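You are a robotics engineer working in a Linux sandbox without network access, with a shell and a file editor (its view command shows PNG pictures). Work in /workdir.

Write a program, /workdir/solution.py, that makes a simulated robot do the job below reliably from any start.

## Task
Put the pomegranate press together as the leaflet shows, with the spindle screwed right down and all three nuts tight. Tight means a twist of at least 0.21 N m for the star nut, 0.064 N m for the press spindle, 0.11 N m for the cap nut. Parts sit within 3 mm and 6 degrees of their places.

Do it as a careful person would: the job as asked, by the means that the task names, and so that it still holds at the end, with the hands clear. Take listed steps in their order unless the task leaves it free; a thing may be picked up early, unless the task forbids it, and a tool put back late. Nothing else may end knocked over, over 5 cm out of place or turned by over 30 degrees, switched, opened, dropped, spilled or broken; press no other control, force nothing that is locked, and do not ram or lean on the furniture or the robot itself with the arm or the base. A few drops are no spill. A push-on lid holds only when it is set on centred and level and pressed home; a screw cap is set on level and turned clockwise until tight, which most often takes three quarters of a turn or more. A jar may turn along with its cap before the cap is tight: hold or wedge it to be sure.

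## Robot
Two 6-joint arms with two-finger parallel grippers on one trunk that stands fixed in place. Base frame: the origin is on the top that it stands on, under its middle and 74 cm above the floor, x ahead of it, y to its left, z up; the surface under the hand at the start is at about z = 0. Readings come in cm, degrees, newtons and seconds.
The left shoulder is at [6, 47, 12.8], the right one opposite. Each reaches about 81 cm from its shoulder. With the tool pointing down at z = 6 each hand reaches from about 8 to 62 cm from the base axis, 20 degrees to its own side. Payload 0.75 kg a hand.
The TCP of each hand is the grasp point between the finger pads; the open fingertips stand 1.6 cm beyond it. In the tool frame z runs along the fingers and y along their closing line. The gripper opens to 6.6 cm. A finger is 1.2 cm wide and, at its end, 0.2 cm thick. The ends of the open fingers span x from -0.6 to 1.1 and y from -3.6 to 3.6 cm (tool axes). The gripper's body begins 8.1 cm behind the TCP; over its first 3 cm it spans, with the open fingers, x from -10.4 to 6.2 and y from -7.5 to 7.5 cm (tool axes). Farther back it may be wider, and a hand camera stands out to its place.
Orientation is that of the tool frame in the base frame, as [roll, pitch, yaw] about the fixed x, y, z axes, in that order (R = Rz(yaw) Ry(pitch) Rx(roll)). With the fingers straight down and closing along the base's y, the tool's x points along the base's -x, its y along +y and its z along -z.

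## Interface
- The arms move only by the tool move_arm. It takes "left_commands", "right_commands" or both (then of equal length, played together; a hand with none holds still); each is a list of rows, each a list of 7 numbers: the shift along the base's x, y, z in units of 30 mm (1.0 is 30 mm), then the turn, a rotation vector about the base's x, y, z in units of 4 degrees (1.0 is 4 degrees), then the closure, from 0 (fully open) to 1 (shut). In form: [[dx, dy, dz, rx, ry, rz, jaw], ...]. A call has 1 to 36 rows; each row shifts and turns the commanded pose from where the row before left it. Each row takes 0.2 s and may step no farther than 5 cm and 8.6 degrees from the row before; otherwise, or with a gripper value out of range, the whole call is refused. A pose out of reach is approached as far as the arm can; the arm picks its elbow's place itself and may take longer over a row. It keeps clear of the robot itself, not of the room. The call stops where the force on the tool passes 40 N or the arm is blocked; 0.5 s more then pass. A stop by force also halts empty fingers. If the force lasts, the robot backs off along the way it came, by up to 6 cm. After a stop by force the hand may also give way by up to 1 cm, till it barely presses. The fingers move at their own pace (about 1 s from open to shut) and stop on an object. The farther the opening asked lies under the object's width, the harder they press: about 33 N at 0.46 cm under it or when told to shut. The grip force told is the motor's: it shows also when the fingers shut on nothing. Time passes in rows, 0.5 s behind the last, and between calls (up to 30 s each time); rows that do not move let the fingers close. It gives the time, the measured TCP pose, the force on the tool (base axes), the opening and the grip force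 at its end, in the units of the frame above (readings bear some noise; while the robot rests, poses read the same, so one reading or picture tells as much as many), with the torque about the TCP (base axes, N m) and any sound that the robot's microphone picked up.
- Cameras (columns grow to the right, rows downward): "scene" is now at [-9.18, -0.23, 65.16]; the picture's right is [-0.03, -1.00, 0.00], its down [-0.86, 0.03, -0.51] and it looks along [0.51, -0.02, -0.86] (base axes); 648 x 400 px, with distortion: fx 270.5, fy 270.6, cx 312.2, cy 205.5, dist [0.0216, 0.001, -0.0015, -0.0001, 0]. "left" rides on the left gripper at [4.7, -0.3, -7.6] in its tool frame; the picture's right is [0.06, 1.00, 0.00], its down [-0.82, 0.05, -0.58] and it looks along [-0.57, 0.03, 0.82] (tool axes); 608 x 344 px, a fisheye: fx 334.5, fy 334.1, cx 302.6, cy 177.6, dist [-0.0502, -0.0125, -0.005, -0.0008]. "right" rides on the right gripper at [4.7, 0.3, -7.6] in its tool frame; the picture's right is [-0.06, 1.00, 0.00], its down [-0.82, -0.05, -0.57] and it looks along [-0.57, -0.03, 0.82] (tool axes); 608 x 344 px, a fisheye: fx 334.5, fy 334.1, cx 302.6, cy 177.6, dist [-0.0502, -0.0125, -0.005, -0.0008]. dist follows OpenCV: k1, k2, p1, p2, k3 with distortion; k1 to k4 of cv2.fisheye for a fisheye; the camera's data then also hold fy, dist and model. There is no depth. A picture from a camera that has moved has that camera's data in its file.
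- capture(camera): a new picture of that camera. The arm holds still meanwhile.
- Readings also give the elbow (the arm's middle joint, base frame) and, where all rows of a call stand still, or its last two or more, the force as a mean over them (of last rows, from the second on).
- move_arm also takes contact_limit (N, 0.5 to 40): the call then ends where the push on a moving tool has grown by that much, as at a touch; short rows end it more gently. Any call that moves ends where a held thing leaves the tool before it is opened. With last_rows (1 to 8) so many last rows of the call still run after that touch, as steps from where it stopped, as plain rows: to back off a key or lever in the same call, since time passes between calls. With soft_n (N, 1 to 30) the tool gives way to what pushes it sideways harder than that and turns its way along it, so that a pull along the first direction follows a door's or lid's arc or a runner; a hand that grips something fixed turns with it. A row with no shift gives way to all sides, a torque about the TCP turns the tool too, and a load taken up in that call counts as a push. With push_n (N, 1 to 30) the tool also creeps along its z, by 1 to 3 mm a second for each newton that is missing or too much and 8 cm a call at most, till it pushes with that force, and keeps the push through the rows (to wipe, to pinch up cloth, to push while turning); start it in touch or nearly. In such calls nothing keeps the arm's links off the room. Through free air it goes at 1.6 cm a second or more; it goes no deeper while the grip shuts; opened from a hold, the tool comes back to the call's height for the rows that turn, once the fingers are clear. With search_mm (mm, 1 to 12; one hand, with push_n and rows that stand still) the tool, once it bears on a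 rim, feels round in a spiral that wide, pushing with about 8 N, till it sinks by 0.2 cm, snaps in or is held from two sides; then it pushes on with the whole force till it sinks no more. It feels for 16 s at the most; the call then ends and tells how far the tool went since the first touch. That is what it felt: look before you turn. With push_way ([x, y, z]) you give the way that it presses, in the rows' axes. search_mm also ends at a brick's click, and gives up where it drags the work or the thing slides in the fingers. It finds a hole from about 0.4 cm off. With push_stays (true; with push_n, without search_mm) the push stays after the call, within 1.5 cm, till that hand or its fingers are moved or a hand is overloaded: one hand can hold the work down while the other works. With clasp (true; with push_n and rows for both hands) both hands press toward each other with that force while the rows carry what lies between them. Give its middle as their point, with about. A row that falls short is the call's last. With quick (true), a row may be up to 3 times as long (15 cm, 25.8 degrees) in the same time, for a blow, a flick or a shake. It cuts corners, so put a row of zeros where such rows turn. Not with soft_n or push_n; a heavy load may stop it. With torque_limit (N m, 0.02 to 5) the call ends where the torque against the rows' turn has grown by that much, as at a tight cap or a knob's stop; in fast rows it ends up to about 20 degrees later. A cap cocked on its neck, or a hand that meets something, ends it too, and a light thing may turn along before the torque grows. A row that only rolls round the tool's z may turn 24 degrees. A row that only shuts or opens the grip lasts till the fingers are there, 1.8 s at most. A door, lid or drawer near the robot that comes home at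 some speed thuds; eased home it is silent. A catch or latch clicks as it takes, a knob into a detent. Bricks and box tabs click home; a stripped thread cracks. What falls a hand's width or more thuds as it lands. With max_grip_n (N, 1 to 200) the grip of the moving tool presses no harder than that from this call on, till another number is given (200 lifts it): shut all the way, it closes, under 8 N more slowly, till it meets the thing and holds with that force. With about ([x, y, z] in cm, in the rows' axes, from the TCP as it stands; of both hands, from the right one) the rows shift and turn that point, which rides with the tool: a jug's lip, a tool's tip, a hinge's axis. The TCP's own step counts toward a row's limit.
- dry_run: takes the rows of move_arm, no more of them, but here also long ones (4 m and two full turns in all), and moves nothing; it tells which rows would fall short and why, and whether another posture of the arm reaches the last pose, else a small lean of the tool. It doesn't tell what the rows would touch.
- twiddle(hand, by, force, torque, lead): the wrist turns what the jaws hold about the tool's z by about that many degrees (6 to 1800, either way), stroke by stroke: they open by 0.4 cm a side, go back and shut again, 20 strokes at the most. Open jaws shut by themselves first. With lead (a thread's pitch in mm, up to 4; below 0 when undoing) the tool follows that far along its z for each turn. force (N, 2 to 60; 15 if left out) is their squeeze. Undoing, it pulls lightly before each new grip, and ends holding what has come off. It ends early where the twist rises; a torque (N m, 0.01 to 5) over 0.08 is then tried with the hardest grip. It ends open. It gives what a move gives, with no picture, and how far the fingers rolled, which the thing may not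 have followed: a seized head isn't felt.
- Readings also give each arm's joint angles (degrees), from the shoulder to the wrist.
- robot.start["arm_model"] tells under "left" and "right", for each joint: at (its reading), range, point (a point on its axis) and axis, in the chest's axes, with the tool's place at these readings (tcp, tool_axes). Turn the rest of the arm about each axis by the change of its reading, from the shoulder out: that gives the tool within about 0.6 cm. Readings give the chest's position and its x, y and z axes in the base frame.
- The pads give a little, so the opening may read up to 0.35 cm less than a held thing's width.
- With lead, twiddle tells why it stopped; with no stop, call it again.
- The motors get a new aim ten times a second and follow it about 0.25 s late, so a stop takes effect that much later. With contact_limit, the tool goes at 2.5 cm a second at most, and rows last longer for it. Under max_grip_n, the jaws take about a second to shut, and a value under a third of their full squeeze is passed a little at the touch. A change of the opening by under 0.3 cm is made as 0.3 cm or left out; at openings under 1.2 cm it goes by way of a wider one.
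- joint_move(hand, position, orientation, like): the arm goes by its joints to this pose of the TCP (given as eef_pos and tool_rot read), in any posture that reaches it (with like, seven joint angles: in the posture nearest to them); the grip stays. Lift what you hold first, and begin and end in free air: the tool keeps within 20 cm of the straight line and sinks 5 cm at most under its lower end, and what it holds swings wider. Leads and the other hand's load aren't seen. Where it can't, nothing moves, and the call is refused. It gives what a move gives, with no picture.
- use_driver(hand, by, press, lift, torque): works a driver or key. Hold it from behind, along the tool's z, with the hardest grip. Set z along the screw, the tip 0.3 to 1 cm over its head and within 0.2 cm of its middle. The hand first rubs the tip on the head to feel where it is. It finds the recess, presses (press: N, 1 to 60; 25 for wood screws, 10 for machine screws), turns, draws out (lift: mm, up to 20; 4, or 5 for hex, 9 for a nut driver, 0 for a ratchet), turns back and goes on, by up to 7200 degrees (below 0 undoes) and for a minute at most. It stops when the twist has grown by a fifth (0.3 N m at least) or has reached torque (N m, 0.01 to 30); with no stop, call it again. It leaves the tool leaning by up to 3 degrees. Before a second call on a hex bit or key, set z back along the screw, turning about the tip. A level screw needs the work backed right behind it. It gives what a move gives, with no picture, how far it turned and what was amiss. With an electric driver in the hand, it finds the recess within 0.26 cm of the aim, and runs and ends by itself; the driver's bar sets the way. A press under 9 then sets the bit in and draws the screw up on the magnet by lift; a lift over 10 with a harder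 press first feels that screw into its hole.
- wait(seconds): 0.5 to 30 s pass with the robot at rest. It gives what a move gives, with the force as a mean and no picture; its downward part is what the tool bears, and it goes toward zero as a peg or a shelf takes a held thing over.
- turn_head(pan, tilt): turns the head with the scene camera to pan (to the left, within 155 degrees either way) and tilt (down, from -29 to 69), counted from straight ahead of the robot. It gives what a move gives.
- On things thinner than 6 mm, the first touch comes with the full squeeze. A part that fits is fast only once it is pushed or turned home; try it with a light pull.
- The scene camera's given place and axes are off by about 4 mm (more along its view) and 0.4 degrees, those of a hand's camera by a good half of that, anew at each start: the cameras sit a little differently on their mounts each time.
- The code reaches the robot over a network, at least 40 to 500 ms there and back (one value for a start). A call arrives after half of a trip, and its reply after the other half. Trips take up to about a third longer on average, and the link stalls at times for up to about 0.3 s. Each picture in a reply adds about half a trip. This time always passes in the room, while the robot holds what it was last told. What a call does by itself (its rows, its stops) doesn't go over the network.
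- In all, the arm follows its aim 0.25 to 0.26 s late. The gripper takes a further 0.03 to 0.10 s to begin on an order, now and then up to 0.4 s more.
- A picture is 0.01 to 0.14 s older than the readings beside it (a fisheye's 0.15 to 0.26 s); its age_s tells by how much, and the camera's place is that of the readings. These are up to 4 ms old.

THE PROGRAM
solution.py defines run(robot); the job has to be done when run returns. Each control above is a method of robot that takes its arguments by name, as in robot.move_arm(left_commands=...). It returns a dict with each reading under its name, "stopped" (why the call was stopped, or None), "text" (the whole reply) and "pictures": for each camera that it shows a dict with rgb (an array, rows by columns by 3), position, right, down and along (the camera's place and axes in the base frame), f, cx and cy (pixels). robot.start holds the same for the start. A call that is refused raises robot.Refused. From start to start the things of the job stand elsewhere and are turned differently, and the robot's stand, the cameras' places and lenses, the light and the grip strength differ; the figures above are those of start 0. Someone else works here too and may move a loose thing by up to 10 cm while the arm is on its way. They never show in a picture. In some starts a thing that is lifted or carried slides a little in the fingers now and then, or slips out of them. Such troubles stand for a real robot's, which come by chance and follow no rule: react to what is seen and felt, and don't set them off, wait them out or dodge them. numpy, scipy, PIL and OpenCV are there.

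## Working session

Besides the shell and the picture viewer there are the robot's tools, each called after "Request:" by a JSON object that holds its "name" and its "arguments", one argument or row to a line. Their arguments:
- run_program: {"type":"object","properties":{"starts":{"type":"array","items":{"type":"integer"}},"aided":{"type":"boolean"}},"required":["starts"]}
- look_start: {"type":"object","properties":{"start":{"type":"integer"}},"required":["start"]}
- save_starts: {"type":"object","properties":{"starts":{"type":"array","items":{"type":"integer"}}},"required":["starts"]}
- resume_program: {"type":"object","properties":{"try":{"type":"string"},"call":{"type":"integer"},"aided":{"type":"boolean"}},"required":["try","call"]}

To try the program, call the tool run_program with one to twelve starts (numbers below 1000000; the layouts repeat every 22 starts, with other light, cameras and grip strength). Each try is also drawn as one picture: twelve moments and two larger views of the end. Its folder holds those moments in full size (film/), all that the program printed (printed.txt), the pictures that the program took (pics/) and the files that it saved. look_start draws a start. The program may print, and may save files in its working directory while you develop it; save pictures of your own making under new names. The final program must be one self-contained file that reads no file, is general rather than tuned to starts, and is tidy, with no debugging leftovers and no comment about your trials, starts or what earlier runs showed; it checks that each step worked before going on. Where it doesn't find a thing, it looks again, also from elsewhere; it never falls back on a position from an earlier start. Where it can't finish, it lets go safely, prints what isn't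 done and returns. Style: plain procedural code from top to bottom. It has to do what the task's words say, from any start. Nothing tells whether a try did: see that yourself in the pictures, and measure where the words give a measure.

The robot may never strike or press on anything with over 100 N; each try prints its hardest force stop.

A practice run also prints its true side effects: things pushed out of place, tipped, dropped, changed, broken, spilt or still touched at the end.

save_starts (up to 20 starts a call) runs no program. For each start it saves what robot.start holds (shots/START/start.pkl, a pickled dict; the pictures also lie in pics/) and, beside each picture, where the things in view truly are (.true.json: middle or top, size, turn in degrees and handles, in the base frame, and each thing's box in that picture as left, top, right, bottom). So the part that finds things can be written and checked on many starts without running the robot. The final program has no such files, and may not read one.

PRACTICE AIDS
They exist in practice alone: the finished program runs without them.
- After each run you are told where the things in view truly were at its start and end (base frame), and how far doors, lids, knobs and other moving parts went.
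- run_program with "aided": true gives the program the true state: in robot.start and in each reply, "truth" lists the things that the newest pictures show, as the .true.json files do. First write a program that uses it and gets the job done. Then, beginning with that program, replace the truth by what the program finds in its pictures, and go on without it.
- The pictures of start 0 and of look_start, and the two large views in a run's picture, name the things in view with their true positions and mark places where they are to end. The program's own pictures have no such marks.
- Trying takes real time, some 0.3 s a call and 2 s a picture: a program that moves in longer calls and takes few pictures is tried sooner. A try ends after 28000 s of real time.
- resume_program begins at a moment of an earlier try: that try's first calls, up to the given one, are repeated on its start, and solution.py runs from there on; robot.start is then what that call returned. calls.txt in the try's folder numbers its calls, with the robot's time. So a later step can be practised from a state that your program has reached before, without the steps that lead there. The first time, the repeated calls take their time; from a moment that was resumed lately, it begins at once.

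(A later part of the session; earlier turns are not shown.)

```bash
cd /workdir && cat src/i_find.py
```

```text
from h_look import *
from scipy.ndimage import binary_fill_holes, maximum_filter
# ---------------------------------------------------------------- finding things on the table

CELL = 0.3
TABLE = np.stack(np.meshgrid(np.arange(-4, 74, CELL), np.arange(-75, 52, CELL), [0.0], indexing="ij"), -1)[:, :, 0]


def look(colour, level, turns=(0,), rest=np.eye(4), least=0.19, perch=0.0):
    """colour: (low, high) of brightness, redness and yellowness against the table's; level: the height of the outline;
    rest: how it lies; least: the score that counts as a find; perch: the height of things that it may lie on."""
    return Record(low=np.array(colour[0]), high=np.array(colour[1]), level=level, turns=turns, rest=rest, least=least,
                  perch=perch)


RED = (-1.6, 0.3, -0.5), (0.3, 1.4, -0.1)
STEEL = (-1.2, -0.25, -0.35), (0.7, -0.08, -0.12)
PALE = (-0.5, -0.25, -0.35), (0.7, -0.06, -0.08)
SHINY = (-1.2, -0.25, -0.4), (1.0, -0.05, -0.08)
WHITE = (0.12, -0.25, -0.35), (0.9, -0.08, -0.12)
DARK = (-1.8, -0.25, -0.4), (-0.45, -0.04, -0.08)
BROWN = (-1.3, 0.06, -0.08), (-0.45, 0.25, 0.15)
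SHADED = (-1.1, -0.08, -0.12), (-0.4, 0.05, 0.1)
GOLD = (-1.2, -0.05, 0.22), (0.7, 0.4, 2.0)
WOOD = (-0.5, -0.04, -0.06), (0.4, 0.05, 0.12)
ALL_ROUND = range(0, 360, 15)
LYING_SPINDLE = pose((0, 0, 1.3)) @ nod(90) @ pose((0, 0, -4.8))
LOOKS = {
    "base": look(RED, 1.3, ALL_ROUND),
    "leaflet": look(PALE, 0, (-4, 4), least=0.1),
    "rack": look(BROWN, 0.8, ALL_ROUND),
    "bar": look(RED, 1.3, range(0, 180, 10)),
    "pan": look(STEEL, 0.8, ALL_ROUND),
    "grip": look(RED, 1.0),
    "basket": look(SHADED, 5.5),
    "disc": look(WHITE, 1.0),
    "plunger": look(DARK, 0.45),
    "catcher": look(STEEL, 2.0),
    "cup": look(PALE, 4.0),
    "star": look(DARK, 1.2),
    "cap": look(GOLD, 0.9),
    "spindle": look(SHINY, 1.3, ALL_ROUND, LYING_SPINDLE, least=0.12, perch=0.9),
    "washer": look(GOLD, 0.2, perch=1.5),
    "tube": look(SHINY, 0.8, range(0, 180, 15), pose((0, 0, 0.8)) @ nod(90) @ pose((0, 0, -4.55))),
}
LARGE = ("base", "leaflet", "rack", "bar", "pan")
ANY_TURN = {"star": (-20, 0, 20), "grip": range(-40, 41, 10)}


def tints(view):
    """Brightness, redness and yellowness of each pixel, as logarithms and against those of the wooden table."""
    if not hasattr(view, "tints"):
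        r, g, b = np.moveaxis(np.log(view.light) / GAMMA, -1, 0)
        raw = np.stack([g, r - g, g - b], -1)
        pixels = pixels_of(view, TABLE[::3, ::3])
        some = sample(raw, pixels[in_picture(view.lens, pixels)])
        wood = some[np.all(np.abs(some - (4.9, 0.23, 0.35)) < (0.7, 0.11, 0.14), axis=1)]
        wood = wood[wood[:, 0] > np.median(wood[:, 0]) - 0.25] if len(wood) else np.array([(4.9, 0.23, 0.35)])
        view.tints = (raw - np.median(wood, 0)).astype(np.float32)
        for _ in range(2):
            bare = likeness(view, *WOOD)[::4, ::4, None]
            drift = cv2.GaussianBlur(view.tints[::4, ::4] * bare, (0, 0), 6) / (cv2.GaussianBlur(bare, (0, 0), 6)[..., None] + 0.05)
            view.tints -= cv2.resize(drift, tuple(view.lens.size))
    return view.tints


def likeness(view, low, high):
    """From 0 to 1, how well each pixel lies within these tints."""
    beyond = np.maximum(np.maximum(low - tints(view), tints(view) - high), 0) / (0.12, 0.04, 0.05)
    return np.exp(-0.5 * (beyond ** 2).sum(-1)).astype(np.float32)


def shows(view, pixels):
    return in_picture(view.lens, pixels, 0) & (True if view.mask is None else sample(view.mask, pixels) < 0.5)


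def from_above(view, image, level):
    """An image of this view as seen from above at one height."""
    pixels = pixels_of(view, TABLE + UP * level)
    return sample(image, pixels) * shows(view, pixels)


def on_floor(view, pixels):
    """The points of the table's plane that these pixels show."""
    camera = world(view.camera)
    rays = pixel_rays(view.lens, pixels) @ camera[:3, :3].T
    return (camera[:3, 3] + rays * camera[2, 3] / np.maximum(-rays[:, 2:], 0.01)).reshape(pixels.shape[:-1] + (3,))


def table_edge(view):
    """Where the wooden table ends on the right."""
    wood = from_above(view, likeness(view, *WOOD), 0)[(TABLE[:, 0, 0] > 26) & (TABLE[:, 0, 0] < 66)]
    return float(TABLE[0, np.argmax(wood.mean(0) > 0.4), 1])


def middle_of(shape, T):
    corners = apply(T, shape.corners)
    return (corners.max(0) + corners.min(0)) / 2


def outline_filter(shape, T):
    """Weights that reward a colour within the shape's outline from above and punish it just outside."""
    half = int(norm(apply(T, shape.corners)[:, :2]).max() / CELL) + 6
    x, y = np.mgrid[-half:half + 1, -half:half + 1] * CELL
    eye, back = UP * 900, inv(T)
    rays = (np.stack([x, y, 0 * x], -1).reshape(-1, 3) - eye) @ T[:3, :3]
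    inside = binary_fill_holes(first_hit(shape, apply(back, eye), rays).reshape(x.shape) < 9)
    around = maximum_filter(inside, 9) & ~maximum_filter(inside, 3)
    return (inside / inside.sum() - 0.8 * around / around.sum()).astype(np.float32)


def coloured_places(view, kind, spec, hidden, edge):
    """Poses at which the view has a patch with the colour and the outline of this kind of thing, the best first."""
    like, open_ = likeness(view, spec.low, spec.high), 1 - hidden.astype(np.float32)
    guessed = cv2.GaussianBlur(like * open_, (0, 0), 2) / (cv2.GaussianBlur(open_, (0, 0), 2) + 0.05)
    image = from_above(view, np.where(hidden, guessed, like), spec.level)
    weights = outline_filter(SHAPES[kind], spec.rest)
    centre, size = ((len(weights) - 1) / 2,) * 2, weights.shape
    scores = np.array([cv2.filter2D(image, -1, cv2.warpAffine(weights, cv2.getRotationMatrix2D(centre, turn, 1), size),
                                    borderType=cv2.BORDER_CONSTANT) for turn in spec.turns])
    on_table = (TABLE[..., 1] > edge - 1) & (TABLE[..., 0] < WALL - 4)
    peaks = np.argwhere((scores == maximum_filter(scores, (3, 11, 11), mode="wrap")) & (scores > 0.15) & on_table)
    peaks = sorted(map(tuple, peaks), key=lambda peak: -scores[peak])[:40]
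    return [flat(*TABLE[i, j], spec.turns[k]) @ spec.rest for k, i, j in peaks]


def match_on_table(view, thing, T, solids, radius, turns=(0,)):
    """Slides and turns a thing from the pose T till it fits the view. Gives the match and the pose."""
    turn = 0 if thing.kind in ROUND and tilt_of(T) < 20 else 10
    spot = frame(pose(middle_of(thing.shape, T)), (radius, radius, 0.1, 0.3, 0.3, turn))
    body = frame(inv(spot.T) @ T, parent=spot, shape=thing.shape)
    body.name = thing.name  #DBG
    return search(view, spot, [body], solids, radius, turns), world(body)


def silhouette(view, solids, pixels):
    """How far off the solids are met behind these pixels; inf where none is."""
    camera = world(view.camera)
    rays, depth = pixel_rays(view.lens, pixels) @ camera[:3, :3].T, np.full(len(pixels), np.inf)
    for solid in solids:
        back = inv(world(solid))
        depth = np.minimum(depth, first_hit(solid.shape, apply(back, camera[:3, 3]), rays @ back[:3, :3].T))
    return depth


def hidden_by(view, solids):
    """The pixels that show these solids."""
    pixels = np.stack(np.meshgrid(*(np.arange(0.5, size, 2) for size in view.lens.size)), -1)
    met = silhouette(view, solids, pixels.reshape(-1, 2)).reshape(pixels.shape[:2]) < np.inf
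    return np.kron(met, np.ones((2, 2), bool))


def colour_match(view, kind, T, solids, edge):
    """From 0 to 1, how well a thing at T has its own colour within its outline and bare table around it.

    A standing tube mirrors its surroundings and has no colour of its own."""
    if kind == "tube" and tilt_of(T) < 20:
        return 0.9
    corners = pixels_of(view, apply(T, SHAPES[kind].corners))
    low, high = corners.min(0), corners.max(0)
    step = max(0.7, np.sqrt(np.prod(high - low)) / 40)
    grid = np.stack(np.meshgrid(*(np.arange(a - 7 * step, b + 7 * step, step) for a, b in zip(low, high))), -1)
    own, others = (silhouette(view, bodies, grid.reshape(-1, 2)).reshape(grid.shape[:2])
                   for bodies in ([frame(T, shape=SHAPES[kind])], solids))
    inside, shown = binary_fill_holes(own < np.inf), shows(view, grid)
    around = maximum_filter(inside, 13) & ~maximum_filter(inside, 5) & shown & (others == np.inf)
    around &= on_floor(view, grid)[..., 1] > edge + 1
    seen = inside & shown & (others >= own)
    coloured = sample(likeness(view, LOOKS[kind].low, LOOKS[kind].high), grid)[seen].sum() / max(seen.sum(), 0.5 * inside.sum(), 1)
    bare = (sample(likeness(view, *WOOD), grid)[around].sum() + 8) / (around.sum() + 10)
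    return float(coloured * bare)


def is_loose(thing):
    return thing.parent is None


def height_under(T, shape, others):
    """The height of the other things at the middle of a shape at T."""
    x, y, _ = middle_of(shape, T)
    return max([top for other in others for px, py, radius, top in posts_of(other) if np.hypot(x - px, y - py) < radius] + [0])


def sightings(job, view, thing, solids, hidden):
    """Where the view may show the thing, as (score, pose), the likeliest first."""
    spec, rack, found = LOOKS[thing.kind], job.things["rack"], []
    poses = [(T, height_under(T, thing.shape, solids)) for T in coloured_places(view, thing.kind, spec, hidden, job.edge)]
    poses = [raised(T, height) for T, height in poses if height <= spec.perch][:7]
    racked = [rack.T @ pose(place) for place in RACK_PLACES.get(thing.kind, []) if rack.seen]
    poses += [T for T in racked if not height_under(T, thing.shape, [other for other in solids if other is not rack])]
    turns = (-5, 5) if len(spec.turns) > 1 else ANY_TURN.get(thing.kind, (0,))
    for T in poses:
        match, T = match_on_table(view, thing, T, solids, 9 if thing.kind == "leaflet" else 1.2, turns)
        if not any(norm((T[:3, 3] - place)[:2]) < 1.2 for place in thing.not_at):
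            home = rack if thing.kind in RACK_PLACES else job.things["base"]
            far = norm(T[:3, 3] - home.T[:3, 3]) / 65 * (home.seen and thing.kind not in LARGE)
            found.append((match * colour_match(view, thing.kind, T, solids, job.edge) / (1 + 2 * far ** 4), T))
    return sorted(found, key=lambda sighting: -sighting[0])


def stock_rack(job):
    """Puts the tubes and washers that have not left the rack on their places there."""
    rack = job.things["rack"]
    for kind in ("tube", "washer"):
        for number, place in enumerate(RACK_PLACES[kind], 1):
            thing = job.things[f"{kind} {number}"]
            if thing.racked:
                thing.T, thing.seen = rack.T @ pose(place), rack.seen


def assign(job, view, things):
    """Gives each of these things the sighting that suits all of them best, if there is one."""
    solids = [other for other in job.things.values() if other.seen and not any(other is thing for thing in things)]
    hidden = hidden_by(view, solids)
    seen = {thing.kind: sightings(job, view, thing, solids, hidden) for thing in things}
    places, options = [], {}
    for row, thing in enumerate(things):
        spec = LOOKS[thing.kind]
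        for score, T in seen[thing.kind][::-1]:
            ray = unit(np.r_[middle_of(thing.shape, T)[:2], spec.level] - world(view.camera)[:3, 3])
            column = next((k for k, place in enumerate(places) if norm(place - ray) < 0.028), len(places))
            places[column:column + 1] = [ray]
            if score > spec.least:
                options[row, column] = score * (1.5 if thing.seen and norm((T - thing.T)[:2, 3]) < 2 else 1), T
    job.scores = {things[r].name: round(s, 2) for (r, c), (s, _) in sorted(options.items(), key=lambda o: o[1][0])}  #DBG
    worth = np.zeros((len(things), len(places) + len(things)))
    for key, (score, _) in options.items():
        worth[key] = score
    for key in zip(*linear_sum_assignment(-worth)):
        if key in options:
            things[key[0]].seen, things[key[0]].T = True, options[key][1]


def map_clutter(job, view):
    """Posts over all that is neither bare table nor a known thing, as high as the head's view allows it to be."""
    known = [thing for thing in job.things.values() if thing.seen]
    known += [frame(pose((x, y, 0)), shape=turned([(r + 1, 0), (r + 1, min(top, 20)), (0, min(top, 20))], []))
              for x, y, r, top in ROBOT_POSTS]
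    strange = (likeness(view, *WOOD) < 0.1) & ~maximum_filter(binary_fill_holes(hidden_by(view, known)), 9)
    strange = cv2.morphologyEx(strange.astype(np.float32), cv2.MORPH_OPEN, np.ones((3, 3)))
    ground = lattice((0, 70), (job.edge + 3, 58), (0, 0), 1.5)
    filled = np.array([sample(strange, pixels_of(view, ground + UP * z)) > 0.4 for z in range(27)])
    heights = np.cumprod(filled, axis=0).sum(0)
    job.clutter = [(x, y, 1.1, top if top > 24 else min(top + 1, 9)) for (x, y, _), top in zip(ground, heights) if top]
    job.clutter += [(x, job.edge - 17, 6, 14) for x in range(14, 75, 6)]


def head_view(job, pan=0):
    command(job, "turn_head", pan=pan, tilt=56)
    picture = job.robot.capture(camera="scene")["pictures"]["scene"]
    return make_view(picture, frame(shifted(camera_pose(picture), job.head_shift)))


def follow_base(job, view, radius, turns):
    """Finds the base, with the parts on it, near its last place. Gives the match."""
    base = job.things["base"]
    base.prior, base.sigma = base.T, np.array([radius, radius, 0.1, 0.3, 0.3, 10])
    match = search(view, base, with_parts(job, base), [], radius, turns)
    base.T, base.sigma = flat(*base.T[:2, 3], 0, yaw_of(base.T)), np.zeros(6)
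    return match


def survey(job, view):
    """Finds what is on the table in a picture of the head's camera."""
    solids, job.edge = [], table_edge(view)
    for kind in LARGE:
        thing = job.things[kind]
        if kind == "base" and thing.seen:
            follow_base(job, view, 11, range(-24, 25, 6))
        elif is_loose(thing) and not (kind == "leaflet" and thing.seen):
            for score, T in sightings(job, view, thing, solids, hidden_by(view, solids))[:1]:
                if score > LOOKS[kind].least:
                    thing.seen, thing.T = True, T
        if is_loose(thing) and thing.seen:
            solids += with_parts(job, thing)
    stock_rack(job)
    assign(job, view, [thing for thing in job.things.values()
                       if is_loose(thing) and not thing.racked and thing.kind not in LARGE + ("spindle",)])
    map_clutter(job, view)


def sweep(job, things, count):
    """Looks for things with the right hand's camera, first round the places where they are likeliest."""
    arm = job.arms["right"]
    spots = list(lattice((6, 58), (job.edge + 8, 8), (0, 0), 14))
    for _ in range(count):
        lost = [thing for thing in things if not thing.seen]
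        if not lost or not spots:
            break
        likeliest = lost[0].T[:3, 3] if lost[0].T[0, 3] < WALL else job.things["rack"].T[:3, 3] + (3, 8, 0)
        spot = spots.pop(int(np.argmin(norm(np.array(spots) - likeliest))))
        try:
            bring_camera(job, arm, spot, 27, tool_pose(spot, bearing(spot - SHOULDER[arm.side]), -15))
        except Trouble:
            continue
        assign(job, hand_view(job, arm), lost)
        print('  sweep', [thing.name for thing in lost], job.scores)  #DBG
```

```bash
cd /workdir && cat src/j_take.py src/k_put.py
```

```text
from i_find import *
# ---------------------------------------------------------------- how each part is held and where it goes


def part(width, pinch, grips, seats, entry, turn=15, force=200, opening=2.0, leans=(0, 10, 20, 30, 40, -10, -20), lift=1.5,
         slack=0.0, holder="base", torque=0.0):
    """width: across the fingers; pinch: the point between the pads that does the gripping; grips: (x, y, z, azimuth) on
    the part; seats: its places on the holder; entry: the height at which it meets its guide; turn: its symmetry;
    slack: how far over its seat it may be let go; torque: the twist that a screwed part is given."""
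    return Record(width=width, pinch=np.array(pinch, float), grips=grips, seats=seats, entry=entry, turn=turn, force=force,
                  opening=min(width + opening, FULL_GAP), leans=leans, lift=lift, slack=slack, holder=holder, torque=torque)


def on_rods(z):
    return [(x, 0, z) for x in RODS]


PAN_RIM = [(*xy, 1.2, bearing(xy) + side) for xy in circle(4.56, 12)[[1, 2, 3, 4, 5, 7, 11]] for side in (-90, 90)]
SLANTS = (-45, 45, -35, 35, -55, 55, 65, -65)
PARTS = {
    "cup": part(4.72, (0.3, 0, 0.5), [(0, 0, 2.9, 0)], [(*CUP_RING, 1.4)], 1.7, force=12),
    "catcher": part(5.42, (0.3, 0, 0.7), [(0, 0, 1.9, 0)], [(*CUP_RING, 3.65)], 5.4, force=12),
    "pan": part(0.24, (0.4, 0, 1.05), PAN_RIM, [(0, 0, 6.2)], ROD_TOP, turn=360, leans=(0, 10, -10, 20)),
    "disc": part(5.44, (0.4, 0, 1.25), [(0, 0, 0.65, 0)], [(0, 0, 6.62)], 7.5, force=20, leans=(0, 8, -8)),
    "basket": part(0.23, (0.3, 0, 0.5), [(0, 2.95, 4.6, 0), (0, -2.95, 4.6, 0)], [(0, 0, 6.62)], 7.85),
    "plunger": part(1.6, (0.3, 0, 0.5), [(0, 0, 5.0, 0)], [(0, 0, 7.82)], 12.15, force=20),
    "tube": part(1.6, (0.3, 0, 0.5), [(0, 0, 5.2, 0), (0, 0, 7.5, 0)], on_rods(6.62), ROD_TOP, lift=3.5),
    "bar": part(3.18, (0.3, 0, 0.7), [(x, 0, 1.3, 0) for x in (0, -3, 3)], [(0, 0, 15.72)], ROD_TOP, turn=180),
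    "washer": part(1.6, (0.45, 0, 1.3), [(0, 0, 0.1, 0)], on_rods(17.5), ROD_TOP, opening=1.2, slack=1.1),
    "star": part(3.0, (0, 0, 0.9), [(0, 0, 1.05, 90)], on_rods(17.68), ROD_TOP, turn=60, force=20, leans=(0,), torque=0.32),
    "spindle": part(2.6, (0, 0, 0.7), [(0, 0, 5.3, 0)], [(0, 0, 13.7)], 17.5, leans=(0,), lift=3.5, torque=0.14),
    "grip": part(5.36, (0.3, 0, 1.25), [(0, 0, 0.65, 0)], [(0, 0, 19.5)], 21.9, turn=30, force=20, leans=(0,)),
    "cap": part(2.2, (0.05, 0, 1.15), [(0, 0, 0.85, 0)], [(0, 0, 20.7)], 21.9, leans=(0,), torque=0.2),
    "lying spindle": part(2.6, (0.4, 0, 1.25), [(0, 0, 4.8, 0)], RACK_PLACES["spindle"], 3.0, opening=1.4,
                          leans=SLANTS, lift=2.5, slack=0.3, holder="rack"),
    "lying tube": part(1.6, (0.3, 0, 1.15), [(0, 0, 5.2, 0)], on_rods(6.62), ROD_TOP, leans=SLANTS, lift=2.5),
}
HOVER = 1.8


def set_goal(job, thing):
    """Chooses how the part is to be held and where it goes next, by how it stands now."""
    thing.lying = tilt_of(world(thing)) > 45
    thing.spec = PARTS["lying " * thing.lying + thing.kind]
    thing.holder, thing.seat = job.things[thing.spec.holder], thing.spec.seats[thing.number % len(thing.spec.seats)]
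    thing.depth = thing.spec.entry - thing.seat[2]


# ---------------------------------------------------------------- taking parts up


def grasp_pose(spec, grip, lean):
    """The tool's pose in the part's axes."""
    return tool_pose(grip[:3], grip[3], lean) @ pose(-spec.pinch)


def ease(arm, room, poses):
    """How comfortable a set of tool poses is: below zero if one of them is blocked or out of reach."""
    if poses[0][2, 2] > -0.3 or apply(poses[0], room.hand[:, :3])[:, 2].min() < 0.22:
        return -9.0
    angles = [motor_angles(arm, T) for T in poses]
    if not all(within_limits(q, 1.5) for q in angles):
        return -9.0
    slack = min(np.minimum(q - JOINT_LOW, JOINT_HIGH - q).min() for q in angles)
    gap = min(clearance(room, T) for T in poses)
    return gap + 0.1 if gap < 0.3 else min(gap, 1.5) + min(slack, 15) / 15 + 0.5 - max(abs(q[3]) for q in angles) / 180


def best_of(choices):
    return max(choices, key=lambda choice: choice[0], default=(-9, None))


def pick_choices(job, arm, thing, grasp, place=None):
    """The tool's poses that take the part with this grasp, where it is or at another place."""
    room = surroundings(job, arm, [thing], thing.spec.opening, load=False)
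    poses = [(world(thing) if place is None else place) @ spin(turn) @ grasp for turn in range(0, 360, thing.spec.turn)]
    failures = lambda T: sum(norm(as_six(inv(T) @ failed) / (3, 3, 3, 25, 25, 40)) < 1 for failed in thing.failed)
    return [(ease(arm, room, [T, raised(T, 3), raised(T, 6)]) * 0.5 ** failures(T), T) for T in poses]


def seat_choices(job, arm, thing, grasp):
    """The tool's poses that have the part on its seat with this grasp."""
    ignore = [other for other in with_parts(job, thing.holder) if other.kind == "pan"] + [thing]
    room = surroundings(job, arm, ignore, thing.spec.opening, load=False)
    heights = np.linspace(1, thing.depth + HOVER, 4)
    turns = range(0, 360, thing.spec.turn if is_keyed(thing) else 15)
    poses = [thing.holder.T @ pose(thing.seat) @ spin(turn) @ grasp for turn in turns]
    return [(ease(arm, room, [raised(T, h) for h in heights]), T) for T in poses]


def is_keyed(thing):
    return thing.kind in ("pan", "bar")


def choose_grasp(job, arm, thing, place=None):
    """The tool's pose that takes the part so that it can be put on its seat."""
    spec, choices = thing.spec, []
    for rank, lean in enumerate(spec.leans):
        for order, grip in enumerate(spec.grips):
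            grasp = grasp_pose(spec, grip, lean)
            score, T = best_of(pick_choices(job, arm, thing, grasp, place))
            if score > 0:
                score = min(score, best_of(seat_choices(job, arm, thing, grasp))[0])
                choices.append((score * 0.9 ** rank * 0.99 ** order, T))
        if best_of(choices)[0] > 3 * 0.9 ** (rank + 1):
            break
    return best_of(choices)


def neighbours(job, thing):
    centre = world(thing)[:3, 3]
    return [other for other in job.things.values() if other is not thing and other.seen
            and norm(world(other)[:3, 3] - centre) < 25]


def measure_loose(job, arm, thing, radius, turns=(0,)):
    """Fits a loose part to a new picture; it counts as lost if it isn't there."""
    view, others = hand_view(job, arm), neighbours(job, thing)
    match, T = match_on_table(view, thing, thing.T, others, radius, turns)
    colour = colour_match(view, thing.kind, T, others, job.edge)
    print('  look', round(match, 2), round(colour, 2), (T - thing.T)[:3, 3], round(wrap(yaw_of(T) - yaw_of(thing.T))))  #DBG
    if match < (0.19 if radius > 1 else 0.12) or match * colour < 0.03:
        thing.not_at.append(thing.T[:3, 3])
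        thing.seen, thing.racked = False, thing.racked and len(thing.not_at) < 2
        raise Trouble(f"the {thing.name} is not where it was seen")
    thing.T = T


def look_closely(job, arm, thing, T):
    """Measures the part from a pose like the one that is to take it."""
    set_gap(job, arm, FULL_GAP)
    size = np.ptp(apply(thing.T, thing.shape.corners), axis=0).max()
    bring_camera(job, arm, middle_of(thing.shape, thing.T), 13 + 0.5 * size, T @ nod(max(0, 125 - tilt_of(T @ arm.mount))))
    round_part = thing.kind in ROUND and tilt_of(thing.T) < 20
    measure_loose(job, arm, thing, 2.8, (0,) if round_part else ANY_TURN.get(thing.kind, (-10, -5, 0, 5, 10)))


def take(job, arm, thing, T):
    """Looks at the part, grips it with the tool at about this pose, and lifts it."""
    spec, grasp = thing.spec, inv(thing.T) @ T
    look_closely(job, arm, thing, T)
    score, T = best_of([(score - 0.02 * norm(rotvec(other @ inv(T))), other)
                        for score, other in pick_choices(job, arm, thing, grasp) if score > -0.1])
    if T is None:
        raise Trouble(f"the {thing.name} can't be taken that way")
    thing.failed.append(T)
    grasp, before = inv(thing.T) @ T, thing.T
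    set_gap(job, arm, spec.opening)
    top = apply(thing.T, thing.shape.corners)[:, 2].max()
    above = raised(T, max(top + 2.6 - T[2, 3], 2))
    approach(job, arm, above)
    settle(job, arm, above, tolerance=0.2)
    measure_loose(job, arm, thing, 0.8)
    T = raised(thing.T @ grasp, (before - thing.T)[2, 3] / 2)
    slide(job, arm, T, 0.5)
    settle(job, arm, T, spec.pinch, 0.12)
    measure_loose(job, arm, thing, 0.4)
    print('  at grasp', (inv(hand_pose(arm)) @ thing.T - inv(grasp))[:3, 3], miss(arm, T))  #DBG
    if norm(miss(arm, T, spec.pinch)[:3]) > 0.6:
        raise Trouble(f"the hand does not get to the {thing.name}")
    pinch(job, arm, thing, grasp)
    thing.failed.pop()
    thing.not_at.clear()
    rise(job, arm, spec.lift)


def pinch(job, arm, thing, grasp):
    """Shuts the fingers, which draws the part into the middle between them."""
    spec = thing.spec
    held = inv(hand_pose(arm)) @ world(thing)
    held[1, 3] -= apply(held @ grasp, spec.pinch)[1]
    set_gap(job, arm, 0, spec.force)
    print('  gap', arm.gap, job.reply[arm.side + '_finger_force'])  #DBG
    if not max(spec.width - 0.45, 0.1) < arm.gap < spec.width + 0.45:
        set_gap(job, arm, spec.opening)
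        raise Trouble(f"the fingers did not close on the {thing.name}")
    thing.parent, thing.racked = frame(pose(spec.pinch), parent=arm.hand), False
    thing.T = pose(-spec.pinch) @ held
    arm.load, arm.load_gap = thing, arm.gap
from j_take import *
# ---------------------------------------------------------------- putting parts on


def measure_held(job, arm, view, radius):
    hold = arm.load.parent
    hold.prior, hold.sigma = hold.T, np.array([0.2, 0.1, 0.2, 1.5, 3, 3])
    match = search(view, hold, [arm.load], [], radius)
    hold.sigma = np.zeros(6)
    return match


def measure_holder(job, arm, view, holder, radius):
    holder.prior = holder.T = flat(*holder.T[:2, 3], 0, yaw_of(holder.T))
    holder.sigma = np.array([radius, radius, 0.12, 0.25, 0.25, 2 * radius])
    match = search(view, holder, with_parts(job, holder), [arm.load] if arm.load else [], radius)
    holder.sigma = np.zeros(6)
    return match


def turn_on_seat(thing):
    turn = yaw_of(inv(thing.holder.T) @ world(thing))
    return round(turn / thing.spec.turn) * thing.spec.turn if is_keyed(thing) else turn


def lined_up(arm):
    """The tool's pose that has the held part on its seat, with the least turn from how it is now."""
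    thing = arm.load
    return thing.holder.T @ flat(*thing.seat, turn_on_seat(thing)) @ inv(in_hand(arm))


def height_over(arm, T):
    """How far the held part is above the place that it has with the tool at T."""
    return -miss(arm, T, in_hand(arm)[:3, 3])[2]


def let_go(job, arm):
    thing = arm.load
    relax(job, arm)
    thing.T, thing.parent, arm.load = flat(*thing.seat, turn_on_seat(thing)), thing.holder, None
    set_gap(job, arm, thing.spec.opening - 0.8)


def wiggle(job, arm, start, end, radius, twist=0.0):
    """Goes from one pose to another close by while the wrist swings the held part round in a rosette."""
    point, t = in_hand(arm)[:3, 3], np.linspace(0, 1, 32)
    swing = radius * np.sin(np.pi * t) ** 0.7
    offsets = np.c_[swing * np.cos(7.5 * np.pi * t), swing * np.sin(7.5 * np.pi * t), twist * np.sin(4 * np.pi * t)]
    J = np.array([-miss(arm, hand_pose(arm), point, arm.q + 0.1 * np.eye(6)[j])[[0, 1, 5]] for j in (3, 4, 5)]).T / 0.1
    path = arm.q + np.linspace(fine_step(arm, start, point), fine_step(arm, end, point), 32)
    path[:, 3:] += np.clip(np.linalg.solve(J, offsets.T).T, -20, 20)
    follow(job, arm, list(path), free=False)


def lower(job, arm, T, height, first_radius=0.0):
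    """Takes the held part down to a height over its place, feeling round where it catches. False if it stays caught."""
    for radius in (first_radius, 0.22, 0.35, 0.55):
        if radius:
            twist = is_keyed(arm.load) * 7 * radius
            wiggle(job, arm, raised(T, height_over(arm, T) - 0.05), raised(T, height), radius, twist)
        else:
            slide(job, arm, raised(T, height), 0.4, free=False)
        print('   down', round(height, 2), radius, round(height_over(arm, T), 2), miss(arm, T, in_hand(arm)[:3, 3])[:2], job.reply[arm.side + '_force'])  #DBG
        if height_over(arm, T) < max(height, -0.05) + 0.45:
            return True
    return False


def carry_over(job, arm, wrist=None):
    """Brings the held part over its seat, if asked with the wrist's roll near some angle."""
    thing = arm.load
    choices = [(score - (0 if wrist is None else abs(motor_angles(arm, T)[5] - wrist) / 60), T)
               for score, T in seat_choices(job, arm, thing, inv(in_hand(arm))) if score > -0.2]
    room = surroundings(job, arm)
    for _, T in sorted(choices, key=lambda choice: -choice[0])[:6]:
        if plan(arm, room, raised(T, thing.depth + HOVER), 0.9):
            return travel(job, arm, raised(T, thing.depth + HOVER))
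    raise Trouble(f"the {thing.name} can't be brought to its place")


def look_past_load(job, arm, view):
    """A picture from a little aside, where the held part hides less of its holder."""
    holder, here, room = arm.load.holder, hand_pose(arm), surroundings(job, arm)
    shifts = [shift for shift in lattice((-9, 9), (-9, 9), (0, 0), 3) if ease(arm, room, [shifted(here, shift)]) > 0.5]
    shown = lambda shift: len(visible_edges(view, frame(shifted(holder.T, -shift), shape=holder.shape), [arm.load]).index)
    slide(job, arm, shifted(here, max(shifts, key=lambda shift: shown(shift) - 5 * norm(shift), default=0)))
    return hand_view(job, arm)


def line_up(job, arm):
    """Brings the held part just over its guide. Gives the tool's pose with the part on its seat."""
    thing = arm.load
    hides_holder = thing.kind == "pan"
    view = hand_view(job, arm)
    held = measure_held(job, arm, view, 0.7)
    holder = measure_holder(job, arm, look_past_load(job, arm, view) if hides_holder else view, thing.holder, 0.8)
    print('  line up', round(held, 2), round(holder, 2), as_six(thing.parent.T))  #DBG
    if min(held, holder) < 0.15:
        raise Trouble(f"the {thing.name} or its place is not seen as it should be")
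    if hides_holder:
        slide(job, arm, raised(lined_up(arm), thing.depth + HOVER))
    slide(job, arm, raised(lined_up(arm), thing.depth + 0.6), 0.5)
    view = hand_view(job, arm)
    measure_held(job, arm, view, 0.25)
    if not hides_holder:
        measure_holder(job, arm, view, thing.holder, 0.25)
    debug_truth(job, arm)  #DBG
    T = lined_up(arm)
    settle(job, arm, raised(T, thing.depth + 0.3), in_hand(arm)[:3, 3])
    return T


def stages(thing, down_to):
    """Heights over the seat by which the part is lowered, each with the swing that eases it past an edge there."""
    last, steps = down_to - 0.3, [(thing.depth - 0.7, 0.13)]
    if thing.spec.entry == ROD_TOP:
        steps += [(THREAD_END + 0.3 - thing.seat[2], 0), (THREAD_END - 0.6 - thing.seat[2], 0.16)]
    steps += [(height, 0) for height in np.arange(steps[-1][0] - 1.6, last + 0.5, -1.6)]
    steps = [step for step in steps if step[0] > last + 0.05]
    return steps + [(last, 0 if steps else 0.13)]


def enter(job, arm, down_to):
    """Threads the held part onto its guide and lowers it to this height over its seat. Gives the seated pose."""
    thing = arm.load
    for _ in range(3):
        T = line_up(job, arm)
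        if all(lower(job, arm, T, *stage) for stage in stages(thing, down_to)):
            return T
        rise(job, arm, thing.depth + HOVER - height_over(arm, T))
    raise Trouble(f"the {thing.name} does not go into its place")


def measure_seated(job, arm, thing, view, turns=(0,)):
    """Fits the holder and a part on it to a picture. Gives the match and how far the part is off its seat."""
    thing.parent = None
    measure_holder(job, arm, view, thing.holder, 0.4)
    turn = 0 if thing.kind in ROUND else 10
    thing.parent, thing.prior, thing.sigma = thing.holder, thing.T, np.array([0.1, 0.1, 0.4, 1, 1, turn])
    match = search(view, thing, [thing], neighbours(job, thing), 0.5, turns)
    thing.sigma = np.zeros(6)
    return match, thing.T[:3, 3] - thing.seat


def check_seated(job, arm, thing):
    seated = thing.T
    view = hand_view(job, arm)
    match, off = measure_seated(job, arm, thing, view, ANY_TURN.get(thing.kind, (0,)))
    print('  seated', round(match, 2), off, round(tilt_of(thing.T), 1), truly(job, thing))  #DBG
    thing.T = flat(*thing.seat, yaw_of(seated if is_keyed(thing) else thing.T))


def put_on(job, arm):
    thing = arm.load
    carry_over(job, arm)
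    enter(job, arm, thing.spec.slack)
    let_go(job, arm)
    rise(job, arm, 3)
    check_seated(job, arm, thing)


def key_on(job, arm):
    """Lowers the grip onto the spindle's square and turns it there till it drops over it."""
    thing = arm.load
    carry_over(job, arm, wrist=-60)
    T = enter(job, arm, 1.35)
    for _ in range(14):
        if height_over(arm, T) < 0.85:
            break
        turned_on = T @ in_hand(arm) @ spin(-12) @ inv(in_hand(arm))
        wiggle(job, arm, raised(T, 0.8), raised(turned_on, 0.7), 0.12)
        T = turned_on
        print('   keying', round(height_over(arm, T), 2), round(miss(arm, T)[5], 1), job.reply[arm.side + '_ft_torque'][2])  #DBG
    T = lined_up(arm)
    if not lower(job, arm, T, -0.3):
        raise Trouble("the grip does not go over the square")
    let_go(job, arm)
    rise(job, arm, 3)
    check_seated(job, arm, thing)


# ---------------------------------------------------------------- screwing

STROKE = 150.0


def twist_of(job, arm):
    """The torque against screwing in."""
    return -float(np.dot(job.reply[arm.side + "_ft_torque"], hand_pose(arm)[:3, 2]))


def bear_down(job, arm, depth):
    follow(job, arm, [motor_angles(arm, raised(hand_pose(arm), -depth))], free=False)


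def regrip(job, arm, thing, grasp):
    """Opens the fingers, turns them back and centres them on the part. Gives its height over its seat."""
    set_gap(job, arm, thing.spec.width + 1.1)
    relax(job, arm)
    roll(job, arm, -60 * int((arm.q[5] + STROKE + 10) / 60))
    match, off = measure_seated(job, arm, thing, hand_view(job, arm), ANY_TURN.get(thing.kind, (0,)))
    print('   regrip', round(match, 2), off, truly(job, thing))  #DBG
    thing.T = flat(*thing.seat[:2], thing.seat[2] + off[2], yaw_of(thing.T))
    T = world(thing) @ spin(yaw_of(inv(world(thing)) @ hand_pose(arm) @ inv(grasp))) @ grasp
    settle(job, arm, T, thing.spec.pinch, 0.1)
    return off[2]


def tighten(job, arm, torque):
    """Turns on in small steps, bearing down so that the base stays put. True once the torque is reached."""
    set_gap(job, arm, 0)
    bear_down(job, arm, 0.8)
    log = []  #DBG
    while arm.q[5] < STROKE + 10 and twist_of(job, arm) < torque:
        roll(job, arm, 3)
        log.append((round(arm.q[5], 1), round(twist_of(job, arm), 2)))  #DBG
    print('   tighten', np.array(log).T, job.reply[arm.side + '_force'], job.reply.get('sound'))  #DBG
    return twist_of(job, arm) >= torque


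def screw_on(job, arm):
    thing, spec = arm.load, arm.load.spec
    carry_over(job, arm, wrist=-STROKE + 15)
    T = line_up(job, arm)
    wiggle(job, arm, raised(T, thing.depth + 0.3), raised(T, thing.depth - 0.6), 0.12)
    print('   wiggled', round(height_over(arm, T) - thing.depth, 2))  #DBG
    wiggle(job, arm, raised(T, thing.depth - 0.8), raised(T, thing.depth - 1.1), 0.2)
    print('   wiggled', round(height_over(arm, T) - thing.depth, 2))  #DBG
    roll(job, arm, STROKE - arm.q[5], 12)
    height = height_over(arm, T)
    print('   first stroke', round(height - thing.depth, 2), twist_of(job, arm), job.reply[arm.side + '_force'])  #DBG
    if height > thing.depth - 0.2:
        raise Trouble(f"the {thing.name} does not take the thread")
    thing.T, thing.parent, arm.load = flat(*thing.seat[:2], thing.seat[2] + height, turn_on_seat(thing)), thing.holder, None
    grasp = grasp_pose(spec, spec.grips[0], 0)
    near_end = False
    for _ in range(40):
        regrip(job, arm, thing, grasp)
        if not near_end:
            set_gap(job, arm, 0, 12)
            bear_down(job, arm, 0.3)
            near_end = not roll(job, arm, STROKE - arm.q[5], torque_limit=0.08)
            print('   stroke', round(arm.q[5]), arm.gap, twist_of(job, arm), job.reply[arm.side + '_force'], job.reply['stopped'])  #DBG
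        if near_end and tighten(job, arm, spec.torque):
            break
        near_end = near_end and twist_of(job, arm) > 0.08
    else:
        raise Trouble(f"the {thing.name} does not get tight")
    relax(job, arm)
    set_gap(job, arm, spec.opening)
    rise(job, arm, 3)
    check_seated(job, arm, thing)
```

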